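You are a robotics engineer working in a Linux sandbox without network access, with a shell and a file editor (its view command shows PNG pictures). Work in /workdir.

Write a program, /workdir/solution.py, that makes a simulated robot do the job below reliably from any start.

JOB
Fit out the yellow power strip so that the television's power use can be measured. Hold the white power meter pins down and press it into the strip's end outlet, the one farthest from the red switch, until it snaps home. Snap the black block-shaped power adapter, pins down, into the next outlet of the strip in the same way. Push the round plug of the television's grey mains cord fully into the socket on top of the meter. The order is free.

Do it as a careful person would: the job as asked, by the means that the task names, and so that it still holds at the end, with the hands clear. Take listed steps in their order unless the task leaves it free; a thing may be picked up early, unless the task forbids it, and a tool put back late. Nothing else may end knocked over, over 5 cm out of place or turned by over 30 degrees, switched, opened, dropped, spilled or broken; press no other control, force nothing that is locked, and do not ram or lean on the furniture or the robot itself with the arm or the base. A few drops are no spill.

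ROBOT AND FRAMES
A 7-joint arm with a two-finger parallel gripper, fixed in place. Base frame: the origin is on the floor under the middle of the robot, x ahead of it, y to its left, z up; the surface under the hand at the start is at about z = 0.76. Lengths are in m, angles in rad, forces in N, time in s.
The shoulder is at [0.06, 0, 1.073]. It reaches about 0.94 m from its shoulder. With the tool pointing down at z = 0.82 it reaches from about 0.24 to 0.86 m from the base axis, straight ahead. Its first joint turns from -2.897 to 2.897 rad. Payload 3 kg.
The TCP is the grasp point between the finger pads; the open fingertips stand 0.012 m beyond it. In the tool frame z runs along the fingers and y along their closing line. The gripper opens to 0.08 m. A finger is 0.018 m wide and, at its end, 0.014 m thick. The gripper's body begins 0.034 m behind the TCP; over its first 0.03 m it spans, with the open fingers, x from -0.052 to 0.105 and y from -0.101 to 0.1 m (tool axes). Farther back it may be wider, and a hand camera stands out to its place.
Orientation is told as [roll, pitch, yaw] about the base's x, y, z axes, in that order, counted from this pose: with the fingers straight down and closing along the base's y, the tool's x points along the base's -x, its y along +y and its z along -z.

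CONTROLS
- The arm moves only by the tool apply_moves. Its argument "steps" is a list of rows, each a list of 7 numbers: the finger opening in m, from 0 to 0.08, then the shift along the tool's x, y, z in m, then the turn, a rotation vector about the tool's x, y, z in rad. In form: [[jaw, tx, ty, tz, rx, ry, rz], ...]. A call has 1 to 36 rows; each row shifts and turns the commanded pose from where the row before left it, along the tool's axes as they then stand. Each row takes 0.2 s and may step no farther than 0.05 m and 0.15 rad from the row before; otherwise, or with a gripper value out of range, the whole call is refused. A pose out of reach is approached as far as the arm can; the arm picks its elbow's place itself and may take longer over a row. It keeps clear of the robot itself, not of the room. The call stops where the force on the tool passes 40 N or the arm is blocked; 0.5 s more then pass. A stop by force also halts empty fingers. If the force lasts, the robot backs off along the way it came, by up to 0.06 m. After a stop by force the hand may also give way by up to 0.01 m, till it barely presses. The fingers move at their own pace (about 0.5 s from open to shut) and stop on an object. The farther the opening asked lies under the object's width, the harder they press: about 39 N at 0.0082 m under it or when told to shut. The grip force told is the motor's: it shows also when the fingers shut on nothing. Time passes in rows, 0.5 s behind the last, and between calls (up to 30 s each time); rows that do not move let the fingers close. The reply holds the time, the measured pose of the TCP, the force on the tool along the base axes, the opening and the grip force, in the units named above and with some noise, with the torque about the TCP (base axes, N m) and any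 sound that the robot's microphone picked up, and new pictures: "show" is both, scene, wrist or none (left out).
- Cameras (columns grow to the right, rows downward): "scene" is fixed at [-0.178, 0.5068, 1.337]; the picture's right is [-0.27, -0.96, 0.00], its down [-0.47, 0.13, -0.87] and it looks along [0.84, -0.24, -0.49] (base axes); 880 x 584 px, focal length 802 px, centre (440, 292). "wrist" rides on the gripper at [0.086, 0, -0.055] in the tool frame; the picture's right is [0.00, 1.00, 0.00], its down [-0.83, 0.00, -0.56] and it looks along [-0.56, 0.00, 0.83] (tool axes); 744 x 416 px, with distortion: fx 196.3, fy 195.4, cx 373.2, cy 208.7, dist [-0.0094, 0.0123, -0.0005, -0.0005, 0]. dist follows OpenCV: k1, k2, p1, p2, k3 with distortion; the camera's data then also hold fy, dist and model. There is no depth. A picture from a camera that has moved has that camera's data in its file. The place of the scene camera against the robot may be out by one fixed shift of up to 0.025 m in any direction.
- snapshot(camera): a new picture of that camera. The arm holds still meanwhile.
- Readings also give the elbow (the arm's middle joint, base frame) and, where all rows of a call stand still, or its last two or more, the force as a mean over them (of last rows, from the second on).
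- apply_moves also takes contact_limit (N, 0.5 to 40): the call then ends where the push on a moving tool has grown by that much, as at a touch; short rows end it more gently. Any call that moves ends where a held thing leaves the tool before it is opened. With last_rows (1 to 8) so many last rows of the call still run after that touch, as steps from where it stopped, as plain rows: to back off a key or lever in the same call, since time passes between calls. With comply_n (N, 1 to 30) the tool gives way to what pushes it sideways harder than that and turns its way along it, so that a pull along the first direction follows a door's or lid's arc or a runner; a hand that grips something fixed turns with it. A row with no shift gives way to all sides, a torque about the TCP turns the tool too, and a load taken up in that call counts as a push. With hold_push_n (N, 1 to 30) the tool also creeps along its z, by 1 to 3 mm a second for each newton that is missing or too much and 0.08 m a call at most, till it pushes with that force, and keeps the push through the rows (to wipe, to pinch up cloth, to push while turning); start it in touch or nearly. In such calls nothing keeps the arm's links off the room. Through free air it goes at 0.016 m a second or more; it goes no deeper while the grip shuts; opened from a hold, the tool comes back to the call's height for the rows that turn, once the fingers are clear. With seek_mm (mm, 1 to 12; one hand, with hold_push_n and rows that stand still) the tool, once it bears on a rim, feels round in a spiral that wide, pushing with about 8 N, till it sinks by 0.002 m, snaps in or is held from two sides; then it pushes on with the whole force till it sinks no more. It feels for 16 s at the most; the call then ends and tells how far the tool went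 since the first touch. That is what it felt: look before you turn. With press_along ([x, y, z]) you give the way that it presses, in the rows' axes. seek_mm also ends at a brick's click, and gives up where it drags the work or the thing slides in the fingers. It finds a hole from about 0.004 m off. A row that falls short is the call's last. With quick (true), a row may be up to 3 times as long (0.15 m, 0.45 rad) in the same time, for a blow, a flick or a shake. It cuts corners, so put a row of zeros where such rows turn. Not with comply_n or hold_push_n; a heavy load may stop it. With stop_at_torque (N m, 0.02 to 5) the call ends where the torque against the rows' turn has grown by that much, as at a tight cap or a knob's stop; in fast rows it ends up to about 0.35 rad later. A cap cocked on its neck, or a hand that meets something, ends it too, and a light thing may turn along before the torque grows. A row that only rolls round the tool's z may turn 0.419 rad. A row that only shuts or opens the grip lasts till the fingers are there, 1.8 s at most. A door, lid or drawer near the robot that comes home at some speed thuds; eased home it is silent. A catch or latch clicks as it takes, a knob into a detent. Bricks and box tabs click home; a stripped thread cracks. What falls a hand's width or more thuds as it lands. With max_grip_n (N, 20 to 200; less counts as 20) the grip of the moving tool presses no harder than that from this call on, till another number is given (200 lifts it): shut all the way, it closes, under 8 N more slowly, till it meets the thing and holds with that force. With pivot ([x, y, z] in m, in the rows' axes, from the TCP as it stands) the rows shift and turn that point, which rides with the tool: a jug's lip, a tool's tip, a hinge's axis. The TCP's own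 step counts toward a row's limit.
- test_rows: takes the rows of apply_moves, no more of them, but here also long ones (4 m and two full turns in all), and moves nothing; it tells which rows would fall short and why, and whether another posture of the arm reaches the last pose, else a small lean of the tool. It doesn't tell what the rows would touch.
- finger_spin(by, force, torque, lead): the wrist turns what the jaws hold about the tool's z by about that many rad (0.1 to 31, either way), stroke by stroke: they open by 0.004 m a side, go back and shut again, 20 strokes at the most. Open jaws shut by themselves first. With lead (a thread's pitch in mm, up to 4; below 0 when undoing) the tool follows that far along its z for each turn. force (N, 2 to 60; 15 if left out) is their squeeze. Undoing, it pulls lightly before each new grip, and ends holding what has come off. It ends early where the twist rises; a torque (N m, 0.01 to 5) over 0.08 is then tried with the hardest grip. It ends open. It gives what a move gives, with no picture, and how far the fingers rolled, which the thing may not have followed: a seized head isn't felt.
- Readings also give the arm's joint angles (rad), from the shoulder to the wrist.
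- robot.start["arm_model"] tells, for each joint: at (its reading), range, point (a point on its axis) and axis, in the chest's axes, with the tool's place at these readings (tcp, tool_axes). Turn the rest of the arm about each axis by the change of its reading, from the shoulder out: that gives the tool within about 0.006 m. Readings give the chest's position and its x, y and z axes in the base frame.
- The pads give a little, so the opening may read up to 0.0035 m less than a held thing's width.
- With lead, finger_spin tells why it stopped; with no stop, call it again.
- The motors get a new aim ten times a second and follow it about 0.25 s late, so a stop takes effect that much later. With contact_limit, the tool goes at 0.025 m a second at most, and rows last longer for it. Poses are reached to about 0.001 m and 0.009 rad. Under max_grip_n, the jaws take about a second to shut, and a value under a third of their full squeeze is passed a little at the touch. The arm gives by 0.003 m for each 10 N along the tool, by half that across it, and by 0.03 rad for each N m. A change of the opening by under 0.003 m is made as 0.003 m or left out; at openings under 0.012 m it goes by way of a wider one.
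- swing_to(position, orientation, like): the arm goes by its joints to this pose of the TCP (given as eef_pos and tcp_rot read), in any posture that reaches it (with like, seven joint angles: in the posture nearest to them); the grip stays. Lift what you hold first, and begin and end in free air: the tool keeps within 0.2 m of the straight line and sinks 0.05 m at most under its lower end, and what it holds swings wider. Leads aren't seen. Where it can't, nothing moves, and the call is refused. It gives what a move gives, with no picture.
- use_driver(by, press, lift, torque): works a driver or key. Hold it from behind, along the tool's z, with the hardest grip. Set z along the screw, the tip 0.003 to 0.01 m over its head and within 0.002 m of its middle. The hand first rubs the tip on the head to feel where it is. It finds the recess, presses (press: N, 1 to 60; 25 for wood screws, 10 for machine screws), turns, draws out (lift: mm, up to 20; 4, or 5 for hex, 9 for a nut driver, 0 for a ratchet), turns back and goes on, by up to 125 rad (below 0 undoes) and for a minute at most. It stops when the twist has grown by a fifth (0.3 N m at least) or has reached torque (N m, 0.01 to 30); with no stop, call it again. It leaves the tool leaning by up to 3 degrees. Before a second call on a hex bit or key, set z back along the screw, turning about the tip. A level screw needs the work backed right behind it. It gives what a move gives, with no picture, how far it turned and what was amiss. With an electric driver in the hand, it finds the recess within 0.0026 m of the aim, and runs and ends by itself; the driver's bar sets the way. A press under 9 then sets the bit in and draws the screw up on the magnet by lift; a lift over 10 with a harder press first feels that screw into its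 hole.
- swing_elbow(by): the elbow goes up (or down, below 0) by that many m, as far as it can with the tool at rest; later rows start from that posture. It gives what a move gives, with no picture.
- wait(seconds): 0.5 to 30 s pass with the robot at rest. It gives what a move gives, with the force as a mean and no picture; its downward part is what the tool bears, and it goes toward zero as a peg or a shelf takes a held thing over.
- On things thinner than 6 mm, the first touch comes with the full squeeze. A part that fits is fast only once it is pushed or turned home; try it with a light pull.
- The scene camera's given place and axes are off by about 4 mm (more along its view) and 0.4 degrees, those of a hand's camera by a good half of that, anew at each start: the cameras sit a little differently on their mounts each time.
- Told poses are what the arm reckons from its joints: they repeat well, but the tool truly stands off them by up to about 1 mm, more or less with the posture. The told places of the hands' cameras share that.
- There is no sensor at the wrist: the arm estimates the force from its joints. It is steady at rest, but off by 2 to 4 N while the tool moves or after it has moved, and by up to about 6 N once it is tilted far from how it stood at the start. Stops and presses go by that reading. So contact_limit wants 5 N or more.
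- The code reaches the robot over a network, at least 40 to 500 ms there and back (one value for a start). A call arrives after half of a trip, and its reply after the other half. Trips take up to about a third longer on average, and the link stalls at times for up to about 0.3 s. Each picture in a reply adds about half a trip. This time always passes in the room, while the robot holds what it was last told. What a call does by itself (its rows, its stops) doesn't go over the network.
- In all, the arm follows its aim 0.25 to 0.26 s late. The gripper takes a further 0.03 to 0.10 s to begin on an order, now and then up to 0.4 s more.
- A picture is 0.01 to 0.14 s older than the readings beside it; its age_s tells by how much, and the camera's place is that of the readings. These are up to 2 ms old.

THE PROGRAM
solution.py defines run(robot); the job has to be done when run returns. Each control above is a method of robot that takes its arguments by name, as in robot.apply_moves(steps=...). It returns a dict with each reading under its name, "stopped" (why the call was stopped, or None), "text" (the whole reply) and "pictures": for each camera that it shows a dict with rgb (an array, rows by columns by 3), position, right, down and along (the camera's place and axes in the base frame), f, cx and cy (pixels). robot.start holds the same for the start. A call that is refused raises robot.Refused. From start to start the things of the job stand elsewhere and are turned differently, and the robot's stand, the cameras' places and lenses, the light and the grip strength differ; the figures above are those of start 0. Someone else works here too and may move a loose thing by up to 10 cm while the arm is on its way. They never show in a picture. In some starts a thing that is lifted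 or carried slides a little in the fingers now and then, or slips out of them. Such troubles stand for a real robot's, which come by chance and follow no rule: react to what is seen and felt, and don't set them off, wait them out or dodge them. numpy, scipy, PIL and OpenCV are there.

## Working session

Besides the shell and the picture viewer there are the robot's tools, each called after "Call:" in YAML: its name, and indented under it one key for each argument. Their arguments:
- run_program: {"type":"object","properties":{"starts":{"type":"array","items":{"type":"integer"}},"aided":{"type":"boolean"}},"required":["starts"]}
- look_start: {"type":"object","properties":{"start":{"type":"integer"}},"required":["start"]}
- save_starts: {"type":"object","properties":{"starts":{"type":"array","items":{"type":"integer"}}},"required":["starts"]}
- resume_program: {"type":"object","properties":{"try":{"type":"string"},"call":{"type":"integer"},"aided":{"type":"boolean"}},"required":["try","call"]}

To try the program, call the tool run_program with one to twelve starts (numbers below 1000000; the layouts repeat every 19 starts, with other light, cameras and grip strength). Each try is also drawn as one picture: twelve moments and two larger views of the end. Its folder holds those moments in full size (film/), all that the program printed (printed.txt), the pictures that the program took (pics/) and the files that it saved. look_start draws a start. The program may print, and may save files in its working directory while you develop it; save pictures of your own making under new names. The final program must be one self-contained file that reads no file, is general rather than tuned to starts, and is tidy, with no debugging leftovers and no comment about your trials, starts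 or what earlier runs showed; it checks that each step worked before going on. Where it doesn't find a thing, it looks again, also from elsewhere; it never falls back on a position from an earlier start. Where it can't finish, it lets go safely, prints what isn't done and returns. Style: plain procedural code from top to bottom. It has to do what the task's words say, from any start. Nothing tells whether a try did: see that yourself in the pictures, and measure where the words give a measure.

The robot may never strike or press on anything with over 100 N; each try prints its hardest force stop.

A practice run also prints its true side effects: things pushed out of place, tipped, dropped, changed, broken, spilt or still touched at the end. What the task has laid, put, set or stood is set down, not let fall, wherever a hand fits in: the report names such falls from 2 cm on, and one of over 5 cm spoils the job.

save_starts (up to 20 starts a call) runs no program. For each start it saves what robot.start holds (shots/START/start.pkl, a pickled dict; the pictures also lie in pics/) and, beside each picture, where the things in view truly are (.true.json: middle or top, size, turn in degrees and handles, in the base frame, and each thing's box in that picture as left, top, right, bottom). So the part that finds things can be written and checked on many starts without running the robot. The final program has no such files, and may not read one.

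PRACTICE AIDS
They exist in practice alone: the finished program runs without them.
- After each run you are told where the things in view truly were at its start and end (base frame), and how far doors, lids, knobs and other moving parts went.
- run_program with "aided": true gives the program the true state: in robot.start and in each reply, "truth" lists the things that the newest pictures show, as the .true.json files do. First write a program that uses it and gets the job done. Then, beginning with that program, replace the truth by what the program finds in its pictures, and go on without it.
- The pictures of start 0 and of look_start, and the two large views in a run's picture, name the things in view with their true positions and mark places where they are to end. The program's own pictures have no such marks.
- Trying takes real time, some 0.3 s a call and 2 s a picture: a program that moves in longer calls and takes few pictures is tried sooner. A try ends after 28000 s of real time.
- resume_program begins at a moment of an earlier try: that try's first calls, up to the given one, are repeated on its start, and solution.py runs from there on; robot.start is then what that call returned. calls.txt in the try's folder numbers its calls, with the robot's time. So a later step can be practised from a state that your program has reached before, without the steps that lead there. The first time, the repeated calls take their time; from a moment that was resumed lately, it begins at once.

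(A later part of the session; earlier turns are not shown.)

```bash
cd /workdir; cat src/c_arm.py src/d_see.py
```

```text
# ---------------------------------------------------------------- the arm

state = SimpleNamespace()
OPEN, SHUT = 0.08, 0.0
DOWN = turn("y", 180)
CAMERA = np.array([0.086, 0.0, -0.055])


class Trouble(Exception):
    """A step did not work; the words say why."""


class OutOfReach(Trouble):
    pass


def tool_at(position, yaw, lean=0.0):
    """A tool pose with level jaws; a lean above zero lowers the camera's side."""
    return frame(position) @ turn("z", yaw) @ turn("y", -lean) @ DOWN


def tool_of(reply):
    return frame(reply["eef_pos"], Rotation.from_euler("xyz", reply["tcp_rot"]).as_matrix()) @ DOWN


def hand():
    return tool_of(state.reply)


def lean_and_yaw(tool):
    """A tool's attitude as a yaw, followed by a rotation vector about a level axis."""
    axis = np.cross([0, 0, -1], tool[:3, 2])
    lean = axis / np.sinc(np.arccos(np.clip(-tool[2, 2], -1, 1)) / np.pi)
    return lean, heading((nudge(np.r_[0, 0, 0, -lean]) @ tool @ DOWN)[:3, 0])


def arm_pose(joints):
    """The tool's pose and Jacobian at these joint angles."""
    model, pose, axes, points = state.model, frame(state.chest), [], []
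    for angle, at, axis, point in zip(joints, model["at"], model["axis"], model["point"]):
        axes.append(pose[:3, :3] @ axis)
        points.append(place(pose, point))
        swing = cv2.Rodrigues(np.array(axis) * (angle - at))[0]
        pose = pose @ frame(point - swing @ point, swing)
    pose = pose @ frame(model["tcp"], np.transpose(model["tool_axes"]))
    return pose, np.vstack([np.cross(axes, pose[:3, 3] - points).T, np.transpose(axes)])


def posture(goal, margin=0.06):
    """Joint angles that reach this tool pose with the elbow up, or None."""
    low, high = np.transpose(state.model["range"]) + [[margin], [-margin]]
    low[2], high[2] = -state.swivel, state.swivel
    azimuth = heading(goal[:3, 3] - state.model["point"][0])
    middle = np.degrees(low[6] + high[6]) / 2
    roll = middle + wrap(azimuth - lean_and_yaw(goal)[1] - middle)
    joints = np.clip([np.radians(azimuth), 0.5, 0, 1.6, 0, 1.0, np.radians(roll)], low, high)
    weight = np.array([1, 1, 1, 0.3, 0.3, 0.3])
    for _ in range(25):
        pose, jacobian = arm_pose(joints)
        error = weight * np.r_[goal[:3, 3] - pose[:3, 3], cv2.Rodrigues(goal[:3, :3] @ pose[:3, :3].T)[0].ravel()]
        if norm(error) < 5e-4:
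            return joints
        freedom = np.array([1, 1, 0.1, 1, 1, 1, 1])
        for _ in range(2):
            effect = jacobian * weight[:, None] * freedom
            change = freedom * (effect.T @ np.linalg.solve(effect @ effect.T + 4e-4 * np.eye(6), error))
            at_stop = joints == np.where(change > 0, high, low)
            freedom = np.where(at_stop, 0, 1) if at_stop.any() else freedom
        joints = np.clip(joints + change * min(1, 0.5 / (abs(change).max() + 1e-9)), low, high)
    return None


def way_between(start, goal, stride=0.045, twist=0.13):
    """Evenly spaced tool poses from near the hand to the goal, turning the way that the wrist allows."""
    (lean0, yaw0), (lean1, yaw1) = lean_and_yaw(start), lean_and_yaw(goal)
    spin, now = wrap(yaw1 - yaw0), state.reply["joint angles"]
    then = posture(goal, margin=0) if abs(spin) > 20 else None
    if then is not None:
        roll = np.degrees(then[6] - now[6] + then[4] * np.cos(then[5]) - now[4] * np.cos(now[5]))
        allowed = heading(goal[:3, 3]) - heading(start[:3, 3]) - roll
        spin = allowed + wrap(spin - allowed)
    line = goal[:3, 3] - start[:3, 3]
    count = int(max(norm(line) / stride, np.hypot(np.radians(spin), norm(lean1 - lean0)) / twist)) + 1
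    return [nudge(np.r_[start[:3, 3] + line * t, lean0 + (lean1 - lean0) * t]) @ turn("z", yaw0 + spin * t) @ DOWN
            for t in np.linspace(0, 1, count + 1)]


def send(steps, **options):
    """Run steps of the tool with the present jaw setting; tell whether all of them ran."""
    for first in range(0, len(steps), 36):
        rows = [[state.jaw, *map(float, step)] for step in steps[first:first + 36]]
        state.reply = state.robot.apply_moves(steps=rows, **options)
        state.sounds += str(state.reply.get("heard", ""))
        if state.reply["stopped"]:
            return False
    return True


def rest(rows, **options):
    return send(np.zeros((rows, 6)), **options)


def set_jaw(opening):
    state.jaw = opening
    rest(4)


def move(goal, stride=0.045, twist=0.13, within=0.004, **options):
    """Go straight to a tool pose; tell whether the hand got there."""
    for _ in range(3):
        way = way_between(hand(), goal, stride, twist)
        if not send([step_between(a, b) for a, b in zip(way, way[1:])], **options):
            return False
        distance, angle = gap(hand(), goal)
        if distance < within and angle < 1.0:
            return True
    return distance < 2 * within + 0.002 and angle < 3.0


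def raised(pose, height):
    """The pose, lifted to this height above the table if it is lower."""
    return shift(z=max(0, state.table + height - pose[2, 3])) @ pose


def drawn_in(tool):
    """The tool pose, drawn toward the robot until it is in reach."""
    inward = -level(tool[:3, 3])
    for back in np.arange(0, 0.3, 0.02):
        if posture(frame(back * inward) @ tool) is not None:
            return frame(back * inward) @ tool
    raise OutOfReach("a place is out of reach")


def travel(goal):
    """Take the empty hand to a tool pose, well above the things on the table."""
    over = drawn_in(raised(goal, state.headroom))
    if hand()[2, 3] < state.table + state.headroom - 0.01:
        lifted = raised(hand(), state.headroom)
        with suppress(OutOfReach):
            lifted = drawn_in(lifted)
        move(lifted, within=0.01)
    orientation = Rotation.from_matrix((over @ DOWN)[:3, :3]).as_euler("xyz")
    try:
        state.reply = state.robot.swing_to(position=over[:3, 3].tolist(), orientation=orientation.tolist(),
                                           like=posture(over).tolist())
    except state.robot.Refused:
        move(over)
    if gap(hand(), goal)[0] > 0.004 and not move(goal):
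        raise Trouble("the hand was stopped on its way")


def begin(robot):
    state.robot, state.reply, state.jaw, state.sounds = robot, robot.start, OPEN, ""
    state.model, state.chest = robot.start["arm_model"], robot.start["chest position"]
    state.table, state.headroom, state.mount = 0.76, 0.2, np.eye(4)
    state.places, state.views, state.load, state.calibrated = {}, deque(maxlen=16), None, False
    state.home, state.blocked, state.remedy, state.swivel = [], [], None, 0.1


# ---------------------------------------------------------------- seeing

def project(view, points):
    """Pixel positions of points given in the base frame."""
    seen = place(inv(view.told @ state.mount), points)
    return seen[..., :2] / np.maximum(seen[..., 2:], 0.005) * view.lens.diagonal()[:2] + view.lens[:2, 2]


def sample(image, pixels):
    pixels = np.atleast_3d(pixels).astype(np.float32)
    return cv2.remap(image, pixels, None, cv2.INTER_LINEAR)


def cover(view, parts):
    """A mask of the pixels that these convex parts, given in the base frame, cover."""
    mask = np.zeros(view.rgb.shape[:2], np.uint8)
    for part in parts:
        hull = cv2.convexHull(np.round(np.clip(project(view, part), -3e3, 3e3) * 16).astype(np.int32))
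        cv2.fillConvexPoly(mask, hull, 1, shift=4)
    return mask


def view_of(reply):
    """The hand camera's picture, with colour channels that are scaled to the table's colour.

    clear marks what the hand does not hide; room tells how far down from the ceiling each line of sight is free.
    """
    picture = reply["pictures"]["wrist"]
    axes = Rotation.from_matrix(np.transpose([picture[key] for key in ("right", "down", "along")])).as_matrix()
    lens = np.array([[picture["f"], 0, picture["cx"]], [0, picture["fy"], picture["cy"]], [0, 0, 1]])
    raw = picture["rgb"].astype(np.float32)
    source, _ = cv2.initUndistortRectifyMap(lens, np.array(picture["dist"]), None, lens, raw.shape[1::-1], cv2.CV_32FC2)
    view = SimpleNamespace(rgb=cv2.remap(raw, source, None, cv2.INTER_CUBIC), lens=lens,
                           told=frame(picture["position"], axes), tool=tool_of(reply))
    red, green, blue = cv2.split(cv2.GaussianBlur(view.rgb, (0, 0), 0.7))
    teal = (green > 1.4 * red) & (blue > 1.3 * red) & (green > 30)
    table = np.median(view.rgb[teal], axis=0) if teal.any() else np.array([35.0, 110.0, 100.0])
    view.bright = np.maximum(green, red) / table[1]
    view.pale = np.maximum(np.minimum(red, blue) - green * table[0] / table[1], 0) / (table[1] - table[0])
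    view.yellow = np.maximum(np.minimum(red, green) - blue, 0) / table[1]
    view.red = np.maximum(red - 1.5 * np.maximum(green, blue), 0) / table[1]
    fingers = [(part + [0, reply["opening"] / 2, 0]) * [1, side, 1] for part in FINGER for side in (-1, 1)]
    hidden = cover(view, [place(view.tool, part) for part in fingers])
    hidden[int(project(view, place(view.tool, PALM_EDGE))[1]):] = 1
    view.clear = cv2.erode(sample(np.ones_like(hidden), source) * (1 - hidden), np.ones((5, 5)), borderValue=0)
    bare = (view.pale < 0.3 * view.bright) & (blue > 0.6 * green) & (view.bright > 0.4)
    room = np.where(bare, CEILING, (view.yellow > 0.35) * (CEILING - PLATE_HEIGHT))
    view.room = cv2.erode(np.float32(view.clear * room), np.ones((3, 3)))
    return view


def look(tool=None):
    if tool is not None:
        travel(tool)
    rest(1, show="wrist")
    view = view_of(state.reply)
    if tool is not None:
        state.views.append(view)
    return view


def grid(plane, half, grain):
    """Points that cover a square in the xy plane of a pose."""
    ticks = np.arange(-round(half / grain), round(half / grain) + 1) * grain
    x, y = np.meshgrid(ticks, ticks)
    return place(plane, np.dstack([x, y, 0 * x]))


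def find_slots(view, guess, reach=0.012, turns=(0,)):
    """The pixel positions of a socket's three slots, sought near the guess; None if they are not seen."""
    grain = 0.00025
    x, y = grid(np.eye(4), 0.016, grain).transpose(2, 0, 1)[:2]
    pattern = sum((abs(x - u) < 0.0015) & (abs(y - v) < 0.0039) for u, v, _ in PINS)
    pattern = cv2.GaussianBlur(1 - pattern.astype(np.float32), (0, 0), 2.5)
    found = []
    for angle in turns:
        plane = guess @ turn("z", angle)
        image = sample(view.bright, project(view, grid(plane, 0.016 + reach, grain)))
        _, score, _, (column, row) = cv2.minMaxLoc(cv2.matchTemplate(image, pattern, cv2.TM_CCOEFF_NORMED))
        found.append((score, plane @ shift(column * grain - reach, row * grain - reach),
                      image[row:row + len(x), column:column + len(x)]))
    score, plane, patch = max(found, key=lambda entry: entry[0])
    if score < 0.7:
        return None
    slots = PINS.copy()
    for slot in slots:
        for _ in range(3):
            window = (abs(x - slot[0]) < 0.0035) & (abs(y - slot[1]) < 0.006)
            plate, hole = np.percentile(patch[window], 80), patch[window].min()
            dark = window * np.clip((plate - patch) / (plate - hole + 1e-6) - 0.15, 1e-6, 0.5)
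            slot[:2] = (dark * x).sum() / dark.sum(), (dark * y).sum() / dark.sum()
    pixels = project(view, place(plane, slots))
    return pixels if sample(view.clear, pixels[None]).all() else None


def outline(view, pose, parts):
    """Points on a shape's visible silhouette, in the shape's frame, and its outward normals there."""
    hulls, points, normals, owner = [], [], [], []
    for index, part in enumerate(parts):
        pixels = project(view, place(pose, part))
        ring = cv2.convexHull(pixels.astype(np.float32), returnPoints=False).ravel()
        hulls.append(pixels[ring].astype(np.float32))
        ring = np.r_[ring, ring[0]]
        sides = np.diff(pixels[ring], axis=0)
        run = np.r_[0, np.cumsum(norm(sides, axis=1))]
        stops = np.linspace(0, run[-1], int(min(run[-1] / 2 + 1, 120)), endpoint=False)
        along = sides[np.searchsorted(run[1:-1], stops, side="right")]
        points.append(np.transpose([np.interp(stops, run, column) for column in part[ring].T]))
        normals.append(along[:, ::-1] * [1, -1] / (norm(along, axis=1, keepdims=True) + 1e-9))
        owner += [index] * len(stops)
    points, normals = np.vstack(points), np.vstack(normals)
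    pixels = project(view, place(pose, points))
    keep = sample(view.clear, pixels[None])[0] > 0
    for index, hull in enumerate(hulls if len(hulls) > 1 else []):
        keep &= [other == index or cv2.pointPolygonTest(hull, tuple(pixel), False) < 0
                 for other, pixel in zip(owner, pixels + normals)]
    return points[keep], normals[keep]


def find_edges(view, thing, pixels, normals, reach):
    """How far along each normal the thing's edge lies, in pixels, and how plain it is (0 to 1)."""
    ticks = np.arange(-reach - 3, reach + 3.1, 0.5)
    line = pixels[:, None] + ticks[:, None] * normals[:, None]
    profile = sample(getattr(view, thing.channel), line)
    inside, outside = profile[:, :-10], profile[:, 10:]
    sign = thing.sign or np.where(profile[:, -1:] > 1.3 * profile[:, :1] + 0.2, -1, 1)
    slope = sign * (profile[:, 3:-7] - profile[:, 7:-3])
    contrast = sign * (inside - outside) / (np.maximum(inside, outside) + 0.1)
    before, here, after, ticks = slope[:, :-2], slope[:, 1:-1], slope[:, 2:], ticks[6:-6]
    plain = np.clip(contrast[:, 1:-1] * 3 - 0.5, 0, 1) * (here >= before) * (here > after)
    plain *= sample(view.clear, line[:, 6:-6])
    steep = np.maximum(here, 0) / (slope.max(axis=1, keepdims=True) + 1e-6)
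    best = np.arange(len(pixels)), np.argmax(plain * (1 + steep) * (1 - 0.5 * (ticks / reach) ** 2), axis=1)
    bend = np.minimum(before[best] - 2 * here[best] + after[best], -1e-6)
    return ticks[best[1]] + np.clip(0.25 * (before[best] - after[best]) / bend, -0.5, 0.5), plain[best]


def fit(views, thing, pose, reaches=(10, 8, 6, 5, 4, 3, 2, 2), doubts=lambda pose: []):
    """Fit a thing's silhouette to the views; give its pose and the share of the outline that agrees.

    doubts(pose) lists how far a pose strays from what else is known of it, in standard deviations.
    """
    share = 0.0
    for reach in reaches:
        edges = []
        for view in views:
            points, normals = outline(view, pose, thing.parts)
            if len(points):
                pixels = project(view, place(pose, points))
                offset, plain = find_edges(view, thing, pixels, normals, reach)
                edges.append((view, points, normals, (pixels * normals).sum(axis=1) + offset, plain))
        if sum(len(edge[1]) for edge in edges) < 12:
            return pose, 0.0

        def misses(pose):
            return np.concatenate([(project(view, place(pose, points)) * normals).sum(axis=1) - target
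                                   for view, points, normals, target, _ in edges] + [doubts(pose)])

        plain, miss = np.concatenate([edge[4] for edge in edges]), misses(pose)
        scale = np.array([0.001] * 3 + [0.02] * 3)
        slopes = np.transpose([(misses(pose @ nudge(step)) - miss) * 10 for step in np.diag(scale / 10)])
        step, weight = np.zeros(6), np.ones(len(miss))
        for _ in range(4):
            left = (miss + slopes @ step)[:len(plain)]
            weight[:len(plain)] = plain / (1 + (left / (0.3 * reach)) ** 2)
            step = -np.linalg.solve(slopes.T * weight @ slopes + 0.1 * np.eye(6), slopes.T * weight @ miss)
        pose, share = pose @ nudge(step * scale), np.mean((plain > 0.3) & (abs(left) < 1.2))
    return pose, share


def close_up(view, centre, radius, size=72):
    """An enlarged part of a view."""
    pixel = project(view, centre)
    zoom = size / 2 / norm(project(view, centre + radius * view.told[:3, 0]) - pixel)
    warp = np.array([[zoom, 0, size / 2 - zoom * pixel[0]], [0, zoom, size / 2 - zoom * pixel[1]], [0, 0, 1]])
    return SimpleNamespace(told=view.told, lens=warp @ view.lens, zoom=zoom,
                           rgb=cv2.warpAffine(view.rgb, warp[:2], (size, size)),
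                           clear=cv2.warpAffine(view.clear, warp[:2], (size, size)))


def pin_evidence(view, thing, pose, twists=(0,)):
    """For each twist of a thing about its z axis, how well its pins explain the picture there.

    The pins mirror their surroundings, so each face may have any colour.
    """
    view = close_up(view, place(pose, (0, 0, -PIN_LENGTH / 2)), 0.026, 84)
    camera = place(inv(pose), (view.told @ state.mount)[:3, 3])
    body = cover(view, [place(pose, part) for part in thing.parts])
    window = cover(view, [place(pose, lathe([(0.015, 0), (0.015, -0.015)]))]) & view.clear
    rim = cv2.morphologyEx(body, cv2.MORPH_GRADIENT, np.ones((7, 7)))
    window = (window & (1 - rim) & (1 - body if camera[2] > 0 else 1)) > 0
    if window.sum() < 200:
        return np.zeros(len(twists))
    rows, columns = np.array(np.nonzero(window)) / len(window) - 0.5
    backdrop = [rows ** i * columns ** j for i in range(5) for j in range(5 - i)] + [body[window]]
    colours = np.log(np.maximum(view.rgb[window], 0) + 20)

    def unexplained(terms):
        terms = np.array(terms, float)
        return np.sum((colours - terms.T @ np.linalg.solve(terms @ terms.T + 1e-6 * np.eye(len(terms)), terms @ colours)) ** 2)

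    evidence = []
    for twist in twists:
        eye, faces, nearer = place(turn("z", -twist), camera), [], np.zeros_like(body)
        for index in np.argsort(norm(PINS - eye, axis=1)):
            for axis in range(3):
                side = np.sign(eye[axis] - BLADES[index][:, axis].mean()) * BLADES[index][:, axis]
                face = cover(view, [place(pose @ turn("z", twist), BLADES[index][side == side.max()])]) & (1 - nearer)
                faces.append(cv2.GaussianBlur(face.astype(np.float32), (0, 0), 0.8 * view.zoom)[window])
                nearer |= face
        evidence.append(np.log(unexplained(backdrop) / unexplained(backdrop + faces)))
    return np.array(evidence)
```

```bash
cd /workdir; cat src/e_find.py src/h_main.py
```

```text
# ---------------------------------------------------------------- finding

def lowest(thing, pose):
    """The height of the thing's lowest point above the table."""
    return place(pose, np.vstack(thing.parts + thing.feet))[:, 2].min() - state.table


def resting(thing, spot, attitude, floor=0.0):
    """The pose of a thing that rests at this spot, on the table or on something as high as the floor."""
    pose = frame(spot) @ attitude @ inv(frame(thing.anchor))
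    return shift(z=floor - lowest(thing, pose)) @ pose


def best_fit(views, thing, spot, floor=0.0):
    """Fit the thing at a spot, starting from every way in which it may lie; give its pose and share."""
    def doubts(pose):
        return [(lowest(thing, pose) - floor) / (0.001 if len(views) == 1 else 0.008)]

    guesses = [fit(views, thing, resting(thing, spot, turn("z", yaw) @ attitude, floor), (12, 8, 5), doubts)
               for attitude in thing.rests for yaw in range(0, 360, thing.yaw_step)]
    guesses.sort(key=lambda guess: -guess[1])
    return max((fit(views, thing, pose @ shift(x=slide), doubts=doubts) for pose, _ in guesses[:4]
                for slide in (0, -0.012, 0.012, -0.025, 0.025)), key=lambda guess: guess[1])


def spots(views, thing, middle, half):
    """Places level with the middle where the views show a patch of the thing's colour and size; nearest first."""
    grain = 0.002
    points = grid(frame(middle), half, grain)
    seen = sum(sample(view.clear, project(view, points)) for view in views)
    marked = sum(sample(thing.mark(view) * view.clear, project(view, points)) for view in views)
    patches = cv2.morphologyEx(np.uint8((marked == seen) & (seen > 0)), cv2.MORPH_CLOSE, np.ones((3, 3)))
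    girth = cv2.GaussianBlur(cv2.distanceTransform(patches, cv2.DIST_L2, 5), (0, 0), 1) * grain
    peaks = (girth == cv2.dilate(girth, np.ones((21, 21)))) & (girth > thing.girth[0]) & (girth < thing.girth[1])
    found = []
    for row, column in np.argwhere(peaks):
        spot, ring = points[row, column], int(2.2 * girth[row, column] / grain)
        around = patches[max(row - ring, 0):row + ring + 1, max(column - ring, 0):column + ring + 1]
        if 0.3 < norm(spot[:2]) < 0.95 and around.mean() < 0.65:
            found.append(spot)
    return sorted(found, key=lambda spot: norm(spot - middle))


def sightings(view, thing):
    """Poses that the thing may have in an overview, the likeliest first."""
    found = [best_fit([view], thing, spot) for spot in spots([view], thing, [*view.told[:2, 3], state.table + 0.03], 0.5)]
    return [pose for pose, share in sorted(found, key=lambda entry: -entry[1]) if share > 0.45]


def viewpoint(spot, yaw, lean=0.0, height=0.11):
    """A tool pose over a spot, with a yaw that is counted from the arm's own direction."""
    return drawn_in(tool_at(spot + [0, 0, height], heading(spot) + yaw, lean))


def look_round(spot):
    return [look(viewpoint(spot, yaw, height=0.125)) for yaw in (160, 40, -80)]


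def look_wide(spot):
    """Look toward a spot from farther out, to see what stands round it."""
    for yaw in (-20, 100, 195):
        look(viewpoint(spot - 0.08 * turn("z", heading(spot) + yaw)[:3, 0], yaw, height=state.table + state.headroom - spot[2]))


def slots_in(views, guess, sockets, reach, turns):
    """For each socket of a thing that a view shows: the view, the slots in the thing's frame, and their pixels."""
    seen = [(view, place(socket, PINS), find_slots(view, guess @ socket, reach, turns))
            for view in views for socket in sockets]
    return [entry for entry in seen if entry[2] is not None]


def calibrate(views, strip):
    """Find the strip, the table's height and how the camera sits, from the outlets' slots."""
    seen = slots_in(views, strip, SOCKETS[:2], 0.016, (0,))
    if len({id(view) for view, _, _ in seen}) < 4:
        return None

    def placed(values):
        return strip @ nudge([*values[6:9], 0, 0, values[9]])

    def misses(values):
        state.mount = nudge(values[:6])
        return np.concatenate([(project(view, place(placed(values), slots)) - pixels).ravel()
                               for view, slots, pixels in seen] + [values[:6] / 0.02])

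    values = least_squares(misses, np.zeros(10), x_scale=0.01, loss="soft_l1", f_scale=0.3).x
    if misses(values).std() > 0.45:
        state.mount = np.eye(4)
        return None
    state.table, state.calibrated = placed(values)[2, 3] - PLATE_HEIGHT, True
    return placed(values)


def measure_sockets(views, guess, sockets, reach=0.012):
    """Correct the place and yaw of a thing by the slots of its sockets; None if none is seen."""
    seen = slots_in(views, guess, sockets, reach, (0, -8, 8))
    if not seen:
        return None

    def placed(values):
        return guess @ nudge([values[0], values[1], 0, 0, 0, values[2]])

    answer = least_squares(lambda values: np.concatenate(
        [(project(view, place(placed(values), slots)) - pixels).ravel() for view, slots, pixels in seen]),
        np.zeros(3), x_scale=0.01, loss="soft_l1", f_scale=0.5)
    return placed(answer.x) if np.median(abs(answer.fun)) < 1 else None


def like_poses(thing, pose):
    """The poses in which a box-shaped thing has nearly the same silhouette."""
    quarter = 90 if thing is ADAPTER else 180
    middle = frame(thing.anchor)
    return [pose @ middle @ turn("z", end) @ turn("y", side) @ inv(middle)
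            for end in (0, 180) for side in range(0, 360, quarter)]


def stub_darkness(views, pose):
    """How much darker than its surroundings the place of the adapter's cord stub is."""
    darkness = []
    for view in views:
        free = view.clear & (1 - cv2.dilate(cover(view, [place(pose, ADAPTER.parts[0])]), np.ones((3, 3))))
        stub = cover(view, [place(pose, CORD_STUB)])
        around = cv2.dilate(stub, np.ones((11, 11))) & (1 - cv2.dilate(stub, np.ones((5, 5)))) & free
        if (stub & free).sum() > 8 and around.any():
            darkness.append(1 - view.bright[stub & free > 0].mean() / np.median(view.bright[around > 0]))
    return np.mean(darkness) if darkness else 0.0


def right_way_round(views, thing, pose):
    """Tell by pins, slots and cord which of the like poses the adapter or the meter has; None if none fits."""
    def signs(pose):
        pins = [pin_evidence(view, thing, pose)[0] for view in views]
        worth = sum(evidence - 0.4 for evidence in pins if evidence)
        if thing is ADAPTER:
            return worth + 2 * stub_darkness(views, pose)
        facing = [view for view in views if (inv(pose @ METER_SOCKET) @ view.told)[2, 3] > 0.03]
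        return worth + sum(find_slots(view, pose @ METER_SOCKET, 0.004) is not None for view in facing)

    print("signs", np.round(sorted(map(signs, like_poses(thing, pose)))[::-1][:3], 2))
    pose = max(like_poses(thing, pose), key=signs)
    return fit(views, thing, pose, (4, 3, 2))[0] if signs(pose) > 0.25 else None


def inspect_strip(pose):
    """Look at the strip from close by; give its exact pose, or None if it is not there."""
    pose = shift(*pose[:2, 3], state.table + PLATE_HEIGHT) @ turn("z", heading(pose[:3, 0]))
    views = [look(viewpoint(place(pose, (along, 0, 0)), yaw, lean, 0.16 if METER in state.home else 0.1))
             for along, yaw, lean in ((-0.12, 170, -20), (-0.06, 100, 0), (-0.12, 30, -15), (-0.02, 10, 20), (-0.06, -80, 0))]
    return measure_sockets(views, pose, SOCKETS, 0.016) if state.calibrated else calibrate(views, pose)


def make_out(views, thing, guess):
    """The pose and share of the thing that the views show near a guess, on the table or on top of the others."""
    best, spot = fit(views, thing, guess), place(guess, thing.anchor)
    for floor in (0, PLATE_HEIGHT, PLATE_HEIGHT + METER_SOCKET[2, 3]):
        middle = np.r_[spot[:2], state.table + floor + 0.025]
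        for near in spots(views, thing, middle, 0.16)[:2] or [middle]:
            best = max(best, best_fit(views, thing, near, floor), key=lambda guess: guess[1])
            if best[1] > 0.75:
                return best
    return best


def inspect(thing, pose):
    """Look round the place of a pose from close by; give the thing's exact pose, or None if it is not there."""
    if thing is STRIP:
        return inspect_strip(pose)
    for _ in range(2):
        spot = place(pose, thing.anchor)
        views = look_round(spot)
        pose, share = make_out(views, thing, pose)
        print("inspect", thing.name, round(share, 2), np.round(place(pose, thing.anchor), 3), round(tilt_of(pose)), round(lowest(thing, pose), 3))
        if share < 0.45 or norm(place(pose, thing.anchor)[:2] - spot[:2]) < 0.04:
            break
    if share < 0.6:
        return None
    return pose if thing is PLUG else right_way_round(views, thing, pose)


def guesses_for(thing):
    """Where the thing was last known to be, and then what one overview after another shows."""
    if thing.name in state.places:
        yield state.places[thing.name]
    near = state.places.get(thing.name, state.places.get(STRIP.name, hand()))[:3, 3]
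    for swing, radius in ((0, 0.52), (-20, 0.45), (15, 0.66), (-45, 0.6), (45, 0.45)):
        azimuth = heading(near) + swing
        overview = look(drawn_in(tool_at(place(turn("z", azimuth), (radius, 0, state.table + 0.32)), azimuth + 180, -25)))
        yield from sightings(overview, thing)[:2]


def note(thing, pose):
    """Keep a thing's pose in mind; what is plugged into the strip goes with the strip."""
    state.places[thing.name] = pose
    for seated in state.home:
        state.places[seated.name] = state.places[STRIP.name] @ seated.seat


def find(thing):
    for guess in guesses_for(thing):
        try:
            pose = inspect(thing, guess)
        except OutOfReach:
            continue
        if pose is not None:
            note(thing, pose)
            return pose
    raise Trouble(f"the {thing.name} was not found")


# ---------------------------------------------------------------- the job

def put_back():
    """After a mishap, set down whatever is still in the fingers and lift the hand clear."""
    load = state.load
    if load is not None and state.reply["opening"] > 0.004:
        try:
            bear(0)
            if gap(hand() @ load.held, load.taken)[0] > 0.008:
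                as_taken = load.taken @ load.way.tool @ load.held
                as_taken = shift(z=lowest(load.thing, load.taken) - lowest(load.thing, as_taken)) @ as_taken
                set_down(load.taken if can_reach(load.taken @ inv(load.held)) else as_taken)
        except Trouble as trouble:
            print(f"While putting it back: {trouble}.")
        if state.reply["opening"] > 0.004:
            move(shift(z=-0.12) @ hand(), stride=0.005, contact_limit=5)
            let_go()
    state.load = None
    if load is not None:
        set_jaw(load.way.opening)
    move(over(hand(), 0.07), stride=0.02, within=0.01)


def choose_grip(thing, pose, socket):
    """The best grip that suits both where the thing lies and its socket, or None."""
    options = []
    for way, cost in islice(usable_grips(thing, pose, pressing_grips(thing, pose)), 40):
        cost += wrist_turn(pose @ way.tool, socket @ way.tool) / 3
        if suits_socket(thing, socket, way):
            options.append((cost, way))
        elif thing is PLUG and suits_socket(thing, socket, grip(upright(way.tool), way.width)):
            options.append((cost + 300, way))
    return min(options, key=lambda option: option[0])[1] if options else None


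def check_seated(thing):
    """Look whether a thing is home now, and whether those before it still are."""
    strip = state.places[STRIP.name]
    views = look_round(place(strip @ thing.seat, thing.anchor))
    for other in list(state.home):
        pose, share = fit(views, other, strip @ other.seat)
        print("still", other.name, round(share, 2), round(1000 * (pose - strip @ other.seat)[2, 3], 1))
        if share > 0.7 and pose[2, 3] > (strip @ other.seat)[2, 3] + 0.0035:
            state.home.remove(other)
    pose, share = fit(views, thing, strip @ thing.seat)
    print("seated", thing.name, round(share, 2))
    if share > 0.5 and depth_in(strip @ thing.seat, pose) < (0.0035 if "snap" in state.sounds else 0.002):
        state.home.append(thing)


def advance(thing):
    """Take a thing from wherever it is a step on toward its socket."""
    state.views.clear()
    state.jaw, state.swivel, state.headroom = OPEN, 0.1, 0.25 if METER in state.home else 0.2
    socket = find(STRIP) @ thing.seat
    pose = find(thing)
    depth = depth_in(socket, pose)
    if depth < 0.002:
        state.home.append(thing)
        return
    look_wide(place(pose, thing.anchor))
    survey(thing)
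    if thing is PLUG and np.isfinite(depth):
        pose = socket @ shift(z=depth)
    elif thing is PLUG and any(usable_grips(PLUG, pose, neck_grips(pose))):
        pose = find_twist(pose)
        survey(PLUG)
    way = choose_grip(thing, pose, socket)
    if way is None and thing is PLUG:
        state.swivel = 1.3
        way = choose_grip(thing, pose, socket)
    tried, state.remedy = state.remedy, None
    crowded = way and thing is not PLUG and np.isinf(depth) and hand_crowding(pose @ way.tool, way.opening, thing) > 8
    if way is None or crowded and tried is not turn_over:
        leans = thing is METER and abs(pose[2, 1]) > 0.4 and pose[2, 2] > (0.3 if tried is tip_up else -0.3)
        state.remedy = tip_up if leans and tip_up(pose) else turn_over
        if state.remedy is turn_over:
            turn_over(thing, pose, socket)
        return
    take(thing, pose, way)
    if np.isfinite(depth):
        press_home(socket)
    else:
        if thing is PLUG:
            straighten(socket)
        insert(socket)
    let_go()
    check_seated(thing)


def plug_in(thing):
    """Get one thing home, starting afresh after each mishap."""
    for _ in range(5):
        try:
            advance(thing)
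        except (Trouble, state.robot.Refused) as trouble:
            print(f"Starting afresh: {trouble}.")
            put_back()
        if thing in state.home:
            note(STRIP, state.places[STRIP.name])
            return


def run(robot):
    begin(robot)
    for _ in range(3):
        for thing in THINGS:
            if thing not in state.home and (thing is not PLUG or METER in state.home):
                plug_in(thing)
    for thing in THINGS:
        print(f"The {thing.name} is {'' if thing in state.home else 'NOT '}plugged in.")
```

```bash
cd /workdir; cat src/f_grasp.py
```

```text
# ---------------------------------------------------------------- grasping

def bounds(thing):
    points = np.vstack(thing.parts)
    return points.min(axis=0), points.max(axis=0)


def inside(points, thing, margin):
    """Which points, given in a thing's frame, lie within a margin of the box round it."""
    low, high = bounds(thing)
    return np.all((points > low - margin) & (points < high + margin), axis=-1)


def finger_points(opening):
    """Points that fill the fingers, in the tool's frame."""
    finger = np.array([(x, opening / 2 + y + max(0, -0.4 * z), z) for x in (-0.01, 0, 0.01)
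                       for y in (0, 0.007, 0.014) for z in np.linspace(-0.03, 0.012, 7)])
    return np.vstack([finger, finger * [1, -1, 1]])


def collides(points, thing):
    """Whether one of the points lies in the strip or what is plugged in, leaving out the given thing."""
    return any(inside(place(inv(state.places[other.name]), points), other, 0.003).any()
               for other in (STRIP, *state.home) if other is not thing)


def cells(points):
    """The columns and rows of the height map under these points."""
    return np.clip(np.round((points[:, :2] - state.ground[0, 0, :2]) / GRAIN), 0, len(state.ground) - 1).astype(np.int32)


def survey(thing):
    """Map how high things stand round a thing and its socket: as high as no view shows free air.

    The thing itself is left out unless it is None.
    """
    state.ground = grid(shift(*state.places[(thing or PLUG).name][:2, 3], state.table), 0.5, GRAIN)
    seen, known = np.zeros((2, *state.ground.shape[:2]), np.float32)
    for height in np.arange(GRAIN, CEILING + GRAIN / 2, GRAIN):
        room = np.max([sample(view.room, project(view, state.ground + [0, 0, height])) for view in state.views], axis=0)
        seen[room < CEILING - height + GRAIN / 2] = height
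    seen = np.minimum(seen, rank_filter(seen, -2, size=3))
    for other in filter(None, (STRIP, *state.home, thing)):
        shape = place(state.places[other.name], np.vstack(other.parts + other.feet))
        under = cv2.fillConvexPoly(np.zeros(seen.shape, np.uint8), cv2.convexHull(cells(shape)), 1)
        top = np.float32(shape[:, 2].max() - state.table)
        if other is not STRIP:
            cord = (other is PLUG) & (seen > top)
            seen[(cv2.dilate(under, np.ones((3, 3))) > 0) & ~cord] = 0
        if other is not thing:
            known = np.maximum(known, under * top)
    state.skyline = np.maximum(seen, known)


def depths(points, skyline):
    """How far each point lies under the top of what stands on the table there."""
    return state.table + skyline[tuple(cells(points).T[::-1])] - points[:, 2]


def crowding(points, thing):
    """How many of the points may meet something as they come down; infinite if they surely do."""
    if points[:, 2].min() < state.table + (0.0015 if thing is PLUG else 0.004) or collides(points, thing):
        return np.inf
    return np.count_nonzero(depths(points, state.skyline) > 0)


def over(tool, distance):
    """The tool pose from which the fingers slide down along a thing's sides to this one."""
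    up = np.array([0, 0, 1]) - tool[2, 1] * tool[:3, 1]
    return frame(distance * up / norm(up)) @ tool


def hand_crowding(tool, opening, thing):
    """The crowding of the open hand as it is lowered to this pose."""
    return crowding(place(tool, np.vstack([BODY, finger_points(opening)])), thing)


def can_reach(tool, rise=0.07):
    return posture(tool) is not None and posture(over(tool, rise)) is not None


def grip(tool, width, cost=0):
    """A way to hold a thing: the tool's pose in the thing's frame, the width between the pads, and a cost."""
    return SimpleNamespace(tool=tool, width=width, opening=min(width + 0.024, OPEN), cost=cost)


def neck_grips(pose):
    """Grips on the plug's neck: along it, or with the fingertips across it if it lies too flat for that."""
    grips = [grip(tool_at(NECK, yaw, lean), NECK_WIDTH, 5 * abs(lean))
             for yaw in range(0, 360, 10) for lean in (0, -10, 10, -20, 20, -30, 30, -45, 45)]
    for yaw, lean, cost in ((180, 22, 500), (180, 12, 550), (0, -40, 600)) if tilt_of(pose) > 70 else ():
        tool = tool_at(place(pose, NECK), heading(pose[:3, 2]) + yaw, lean)
        too_low = state.table + 0.002 - place(tool, finger_points(NECK_WIDTH))[:, 2].min()
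        grips.append(grip(inv(pose) @ tool @ shift(z=min(too_low / tool[2, 2], 0)), NECK_WIDTH, cost))
    return grips


def pressing_grips(thing, pose):
    """The grips in which a thing can be pressed into a socket; the deeper ones hold it more safely."""
    if thing is PLUG:
        return neck_grips(pose)
    if thing is ADAPTER:
        middle, sides = (0, -0.002), ((90, 0.048, 0), (-90, 0.048, 30), (0, 0.064, 60), (180, 0.064, 60))
    else:
        middle, sides = (-0.004, 0), ((180, 0.06, 0), (0, 0.06, 100))
    return [grip(tool_at((*middle, height), yaw, lean), width, cost + extra) for yaw, width, cost in sides
            for height, lean, extra in ((0.019, 0, 0), (0.028, 0, 40), (0.028, -18, 80), (0.028, 18, 80))]


def turning_grips(thing):
    """Grips from all round a thing that keep off the meter's keys."""
    if thing is PLUG:
        return [grip(tool_at((0, 0, 0.005), yaw, lean), 0.036) for yaw in range(0, 360, 15) for lean in range(-110, 115, 10)]
    low, high = bounds(thing)
    if thing is ADAPTER:
        sides = ((0, None, 0.048), (1, None, 0.064))
    else:
        sides = ((1, None, 0.06), (2, low[0] + 0.009, 0.039), (2, -0.015, 0.044))
    grips = []
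    for (axis, x, width), (depth, cost), angle, sign in product(sides, ((0.014, 0), (0.006, 80)), range(32), (1, -1)):
        back, across = np.roll(turn("x", 11.25 * angle)[:3, 1], axis), sign * np.eye(3)[axis]
        inner = (high - low) / 2 - depth
        point = (low + high) / 2 + np.clip(0.08 * back, -inner, inner)
        tool = frame((x or point[0], *point[1:]), np.transpose([np.cross(back, across), across, -back]))
        fingers = place(tool, finger_points(width))
        on_keys = thing is METER and np.all((fingers > METER_KEYS[0]) & (fingers < METER_KEYS[1]), axis=1).any()
        if not on_keys and not inside(place(tool, BODY), thing, 0.003).any():
            grips.append(grip(tool, width, cost))
    return grips


def grip_cost(thing, pose, way):
    """How awkward it is to hold the thing in this way where it has this pose."""
    tool = pose @ way.tool
    lean = tilt_of(tool @ DOWN)
    crowd = hand_crowding(tool, way.opening, thing) if lean < 60 else np.inf
    if crowd > 70:
        return np.inf
    if thing is PLUG:
        crowd += min(crowding(place(tool, LINE_OF_SIGHT), thing), 20)
    tried = sum(gap(tool, other)[0] < 0.015 and gap(tool, other)[1] < 15 for other in state.blocked)
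    return way.cost + 5 * crowd + lean ** 2 / 40 + 200 * abs(tool[2, 1]) + 500 * tried


def suits_socket(thing, socket, way):
    """Whether the hand can bring the thing to its socket when it holds it in this way."""
    tool = socket @ way.tool
    stations = [shift(0.004, 0.004) @ tool] + [frame(stand_off(tool)) @ tool] * (thing is PLUG)
    return np.isfinite(hand_crowding(tool, way.opening, thing)) and all(can_reach(at, 0.035) for at in stations)


def stand_off(tool):
    """The shift that brings the camera to where it sees past the plug in the fingers."""
    return -0.024 * level(tool[:3, 0])


def usable_grips(thing, pose, grips):
    """Those of the grips, with their costs, that the hand can take where the thing lies; the best first."""
    costs = [grip_cost(thing, pose, way) for way in grips]
    for index in np.argsort(costs):
        if np.isfinite(costs[index]) and can_reach(pose @ grips[index].tool, 0.2):
            yield grips[index], costs[index]


def wrist_turn(start, goal):
    """How far the wrist has to turn between two tool poses."""
    first, last = (wrap(lean_and_yaw(tool)[1] - heading(tool[:3, 3]) - 45) for tool in (start, goal))
    return abs(last - first)


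def stands_at(thing, pose, view):
    """Whether a view shows the thing at this pose."""
    def doubts(other):
        return step_between(pose, other)[2:] / [0.001, 0.03, 0.03, 0.05]

    if state.load is not None:
        held = cover(view, [place(view.tool @ state.load.held, part) for part in state.load.thing.parts])
        view = SimpleNamespace(**vars(view))
        view.clear = view.clear & (1 - cv2.dilate(held, np.ones((7, 7))))
    seen, share = fit([view], thing, pose, (8, 6, 4, 3, 2), doubts)
    print("unmoved", round(share, 2), np.round(step_between(pose, seen) * 1000))
    return share > (0.2 if thing is PLUG else 0.4) and norm(place(seen, thing.anchor) - place(pose, thing.anchor)) < 0.006


def check_unmoved(thing, pose, view):
    if not stands_at(thing, pose, view):
        raise Trouble(f"the {thing.name} is no longer where it was")


def take(thing, pose, way):
    """Grasp a thing where it lies."""
    tool = pose @ way.tool
    print("take", thing.name, "yaw", np.round(lean_and_yaw(tool)[1]), "lean", round(tilt_of(tool @ DOWN)), "theta", round(tilt_of(way.tool @ DOWN)), "crowd", hand_crowding(tool, way.opening, thing))
    state.jaw, state.sounds = way.opening, ""
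    state.blocked.append(tool)
    travel(over(tool, 0.07))
    check_unmoved(thing, pose, look())
    if not move(tool, within=0.0012, contact_limit=10) and gap(hand(), tool)[0] > 0.002:
        raise Trouble(f"the hand met something on its way to the {thing.name}")
    check_unmoved(thing, pose, look())
    miss = step_between(hand(), tool)
    set_jaw(SHUT)
    state.load = SimpleNamespace(thing=thing, held=shift(miss[0], 0, miss[2]) @ inv(way.tool), way=way, taken=pose,
                                 yaw=lean_and_yaw(tool)[1])
    check_held()
    state.blocked.pop()


def check_held():
    load = state.load
    if abs(state.reply["opening"] - load.way.width) > 0.0035:
        note(load.thing, hand() @ load.held)
        raise Trouble(f"the {load.thing.name} is not between the fingers")


def carry(pose, **options):
    """Move the hand so that the thing in it goes straight to this pose."""
    arrived = move(pose @ inv(state.load.held), stride=0.01, twist=0.07, contact_limit=12, **options)
    check_held()
    if not arrived:
        raise Trouble(f"the {state.load.thing.name} could not be carried on")


def route(pose):
    """Tool poses that take the held thing to a pose, round or a finger's width over whatever is in the way, so that
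    it cannot fall far; and for each, whether the thing would brush the strip if it slid down in the fingers."""
    load, patch = state.load, np.ones((3, 3))
    without_cords = cv2.morphologyEx(state.skyline, cv2.MORPH_OPEN, patch)
    skyline = cv2.dilate(state.skyline if load.thing is METER else without_cords, patch)
    shape = place(load.held, np.vstack([lattice(*bounds(load.thing)), *load.thing.feet]))
    whole = np.vstack([shape, finger_points(load.way.width), BODY])
    straight, options = way_between(hand(), pose @ inv(load.held), 0.012, 0.07), []
    for end in place(straight[0], whole), place(straight[-1], whole):
        underside = np.ones_like(skyline)
        np.minimum.at(underside, tuple(cells(end).T[::-1]), np.maximum(end[:, 2] - state.table, 0))
        skyline = np.minimum(skyline, cv2.erode(underside, patch))
    aside = np.cross([0, 0, 1], (straight[-1] - straight[0])[:3, 3])
    for bow in (0, 0.15, -0.15, 0.3, -0.3):
        way = [frame(bow * np.sin(phase) * aside) @ step for phase, step in zip(np.linspace(0, np.pi, len(straight)), straight)]
        rises = maximum_filter1d([depths(place(step, whole), skyline).max() + 0.01 for step in way], 3)
        options.append((rises.mean() + 0.03 * abs(bow), [shift(z=rise) @ step for rise, step in zip(rises, way)]))
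    stops = min(options, key=lambda option: option[0])[1]
    return stops, [collides(place(shift(z=-0.025) @ stop, shape), load.thing) for stop in stops]


def transport(pose):
    """Carry the held thing to a pose in legs, and look after each how it is held; give those views."""
    load, first, views, stalls = state.load, state.load.held, [], 0
    while len(views) < 25 and stalls < 3:
        stops, risky = route(pose)
        leg = [hand(), *stops[:1 + np.count_nonzero(np.cumsum(np.where(risky[1:], 5, 1)) <= 10)]]
        print("transport", [int(1000 * lowest(state.load.thing, stop @ state.load.held)) for stop in leg])
        steps = []
        for start, goal in zip(leg, leg[1:]):
            count = int(gap(start, goal)[0] / 0.015) + 1
            steps += [step_between(start, goal) / count] * count
        smooth = send(steps, contact_limit=12)
        check_held()
        views.append(look())
        measure_held(views[-1])
        if gap(load.held, first)[1] > 15 and posture(pose @ inv(load.held)) is None:
            raise Trouble(f"the {load.thing.name} has swung in the fingers")
        if smooth and leg[-1] is stops[-1]:
            carry(pose)
            return views
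        stalls += not smooth or gap(hand(), leg[-1])[1] > 4
    raise Trouble(f"the {load.thing.name} met something on its way")


def measure_held(view):
    """Find how the thing sits in the fingers, where it may have slid or swung; tell whether it could be made out."""
    load, before = state.load, state.load.held
    across, roll = inv(before)[:3, 1], 0.05 if load.thing is PLUG else 0.01

    def fitted(start, play, reaches):
        def doubts(pose):
            held = inv(view.tool) @ pose
            return [*(place(before, inv(held)[:3, 3]) / play), *((held[:3, :3] @ across)[[0, 2]] / roll)]

        return fit([view], load.thing, view.tool @ start, reaches, doubts)

    tight, loose = ((0.0003, 0.0004, 0.0003), (0.0003, 0.0004, 0.1)) if load.thing is PLUG else ((0.001, 0.0004, 0.001), (0.01, 0.0004, 0.1))
    pose, share = fitted(before, tight, (12, 8, 6, 4, 3, 2, 2))
    if share < 0.85:
        slid = max((fitted(turn("y", angle) @ shift(z=slide) @ before, loose, (10, 8, 6, 5, 4, 3, 2, 2))
                    for slide in np.arange(0, 0.035, 0.008) for angle in (-40, -24, -10, 0, 10, 24, 40)), key=lambda entry: entry[1])
        if slid[1] > max(share + (0.1 if load.thing is PLUG else 0.3), 0.6):
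            pose, share = slid
    print("held", round(share, 2), np.round(step_between(inv(before), inv(pose) @ view.tool) * [1e3, 1e3, 1e3, 57.3, 57.3, 57.3], 1))
    if share > 0.35:
        load.held = inv(view.tool) @ pose
    return share > 0.35


def rise_freely():
    """Lift the hand bit by bit; tell whether it got clear without a cord tugging at it."""
    for _ in range(5):
        move(over(hand(), 0.022), within=0.01)
        rest(2)
        print("rise", state.reply["force"])
        if state.reply["force"][2] < -4:
            return False
    return True


def let_go():
    """Open the fingers and lift the hand clear; if the plug's cord has wound round it, turn it back first."""
    load, pose = state.load, hand() @ state.load.held
    set_jaw(load.way.opening)
    note(load.thing, pose)
    state.load, low = None, over(hand(), 0.025)
    if load.thing is not PLUG:
        move(over(hand(), 0.07), stride=0.02, within=0.01)
    elif not rise_freely():
        move(low, within=0.01)
        move(tool_at(place(pose, NECK) + [0, 0, 0.035], load.yaw), within=0.01, contact_limit=10)
        rise_freely()


def downward():
    """The direction of the held thing's pins, in the tool's axes."""
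    return -state.load.held[:3, 2]


def bear(force):
    """Bring the push along the held thing's pins to about this force."""
    for _ in range(4):
        rest(1)
        excess = -np.dot(state.reply["force"], hand()[:3, :3] @ downward()) - force
        if abs(excess) < 6 or (force == 0 and excess < 0):
            return
        send([np.r_[-downward() * excess * 0.0003, 0, 0, 0]])


def free_spot(near, room):
    """A place on the bare table, in easy reach and close to the given point, with room round it."""
    space = cv2.distanceTransform(np.uint8(cv2.medianBlur(state.skyline, 3) < 0.012), cv2.DIST_L2, 5) * GRAIN
    cost = (norm(state.ground[..., :2] - near[:2], axis=2) + 6 * np.maximum(room - space, 0)
            + 3 * np.maximum(abs(norm(state.ground[..., :2], axis=2) - 0.6) - 0.1, 0))
    return state.ground.reshape(-1, 3)[cost.argmin()]


def set_down(pose, push=5):
    """Lower the held thing until it bears on what is under this pose."""
    transport(shift(z=0.01) @ pose)
    move(shift(z=-0.012) @ pose @ inv(state.load.held), stride=0.002, contact_limit=push)


def sweep(thing, pose, tips):
    """Lead the shut fingertips through these points to push a thing; tell whether there is room to do so."""
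    for yaw in (0, 180):
        stroke = [tool_at(tip + [0, 0, 0.012], heading(tips[-1] - tips[0]) + yaw) for tip in tips]
        if all(can_reach(tool) and hand_crowding(tool, SHUT, thing) < 70 for tool in stroke):
            state.jaw = SHUT
            travel(over(stroke[0], 0.07))
            check_unmoved(thing, pose, look())
            if not move(stroke[0], within=0.0015, contact_limit=8):
                raise Trouble(f"the fingers met something on their way to the {thing.name}")
            send([step_between(a, b) for a, b in zip(stroke, stroke[1:])], contact_limit=12)
            move(over(hand(), 0.07), within=0.01)
            return True
    return False


def tip_up(pose):
    """Roll the meter, which lies on its side or leans to it, back onto its pins; tell whether there is room."""
    side, ahead, hull = np.sign(pose[2, 1]), -level(pose[:3, 2]), np.vstack(METER.parts + METER.feet)
    rolled, arc = pose, []
    for _ in range(int(np.degrees(np.arctan2(abs(pose[2, 1]), pose[2, 2])) / 6)):
        arc.append(place(rolled, (-0.012, 0.023 * side, 0.043)) - 0.009 * ahead)
        pivot = hull[place(rolled @ turn("x", -6 * side), hull)[:, 2].argmin()]
        rolled = rolled @ frame(pivot) @ turn("x", -6 * side) @ frame(-pivot)
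    landing = place(frame(0.015 * ahead) @ rolled, lattice(*bounds(METER)))
    print("tip up", round(tilt_of(pose)), collides(landing, METER))
    return not collides(landing, METER) and sweep(METER, pose, [arc[0] - 0.015 * ahead, *arc])


def shove(thing, pose):
    """Push a thing toward a spot that has more room round it; tell whether the fingers can get behind it."""
    middle = place(pose, (-0.01 if thing is METER else 0, 0, thing.anchor[2]))
    body, spot = place(pose, lattice(*bounds(thing), 0.005)), free_spot(middle, 0.1)
    for veer in (0, 45, -45, 90, -90):
        ahead = turn("z", heading(spot - middle) + veer)[:3, 0]
        lane = body[abs(np.cross(body - middle, ahead)[:, 2]) < 0.016]
        height = middle[2] - 0.004 if thing is PLUG else max(lane[:, 2].max() - 0.012, state.table + PLATE_HEIGHT + 0.004)
        behind = ((lane[lane[:, 2] > height - 0.005] - middle) @ ahead).min(initial=0) - 0.016
        tips = [np.r_[(middle + (behind + along) * ahead)[:2], height] for along in np.arange(0, 0.05, 0.008)]
        print("shove", veer, round(heading(ahead)))
        if not collides(middle[None] + 0.035 * ahead, thing) and sweep(thing, pose, tips):
            return True
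    return False


def stage_cost(thing, pose, goal, steps_left, socket):
    """How far from ready a thing would be if it were set down in the goal pose."""
    if thing is PLUG:
        return 500 * steps_left + 2 * gap(pose, goal)[1]
    if steps_left < 0.5:
        facing = hand_crowding(goal @ pressing_grips(thing, goal)[0].tool, OPEN, thing) / 10 - goal[:3, 0] @ socket[:3, 0]
    else:
        righted = place(frame(-0.05 * level(goal[:3, 2])) @ goal, lattice(*bounds(thing)))
        facing = goal[:3, 2] @ level(goal[:3, 3]) + 6 * collides(righted, thing)
    pull = (thing is ADAPTER) * norm(place(goal, CORD_STUB[0]) - place(socket, CORD_STUB[0]))
    return 500 * steps_left + 50 * facing + 2500 * pull


def turn_over(thing, pose, socket):
    """Set a thing that lies awkwardly down again where there is room, a step nearer to standing on its pins.

    The adapter stays close to its socket, because its cord would drag other things along.
    """
    middle = place(pose, thing.anchor)
    spot = free_spot((middle + socket[:3, 3]) / 2, 0.06) if thing is ADAPTER else free_spot(middle, 0.12)
    if thing is PLUG:
        pose = frame(pose[:3, 3]) @ turn("z", heading(pose[:3, 2])) @ turn("y", tilt_of(pose))
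    goals = [(steps_left, resting(thing, spot, turn("z", heading(pose[:3, 0]) + yaw) @ turn(axis, angle)))
             for steps_left, axis, angles in thing.stages for angle in angles for yaw in range(0, 360, 30)]
    goals = [(stage_cost(thing, pose, goal, steps_left, socket), goal) for steps_left, goal in goals]
    options = [(cost + worth + grip_cost(thing, goal, way) + wrist_turn(pose @ way.tool, goal @ way.tool) / 3, way, goal)
               for way, cost in islice(usable_grips(thing, pose, turning_grips(thing)), 50) for worth, goal in goals]
    for cost, way, goal in sorted(options, key=lambda option: option[0]):
        if np.isfinite(cost) and can_reach(goal @ way.tool):
            print("turn over", round(cost), round(tilt_of(pose)), "->", round(tilt_of(goal)), np.round(spot, 3), "lean", round(tilt_of(goal @ way.tool @ DOWN)))
            take(thing, pose, way)
            set_down(goal)
            let_go()
            return
    if not shove(thing, pose):
        raise Trouble(f"there is no way to take hold of the {thing.name}")
```

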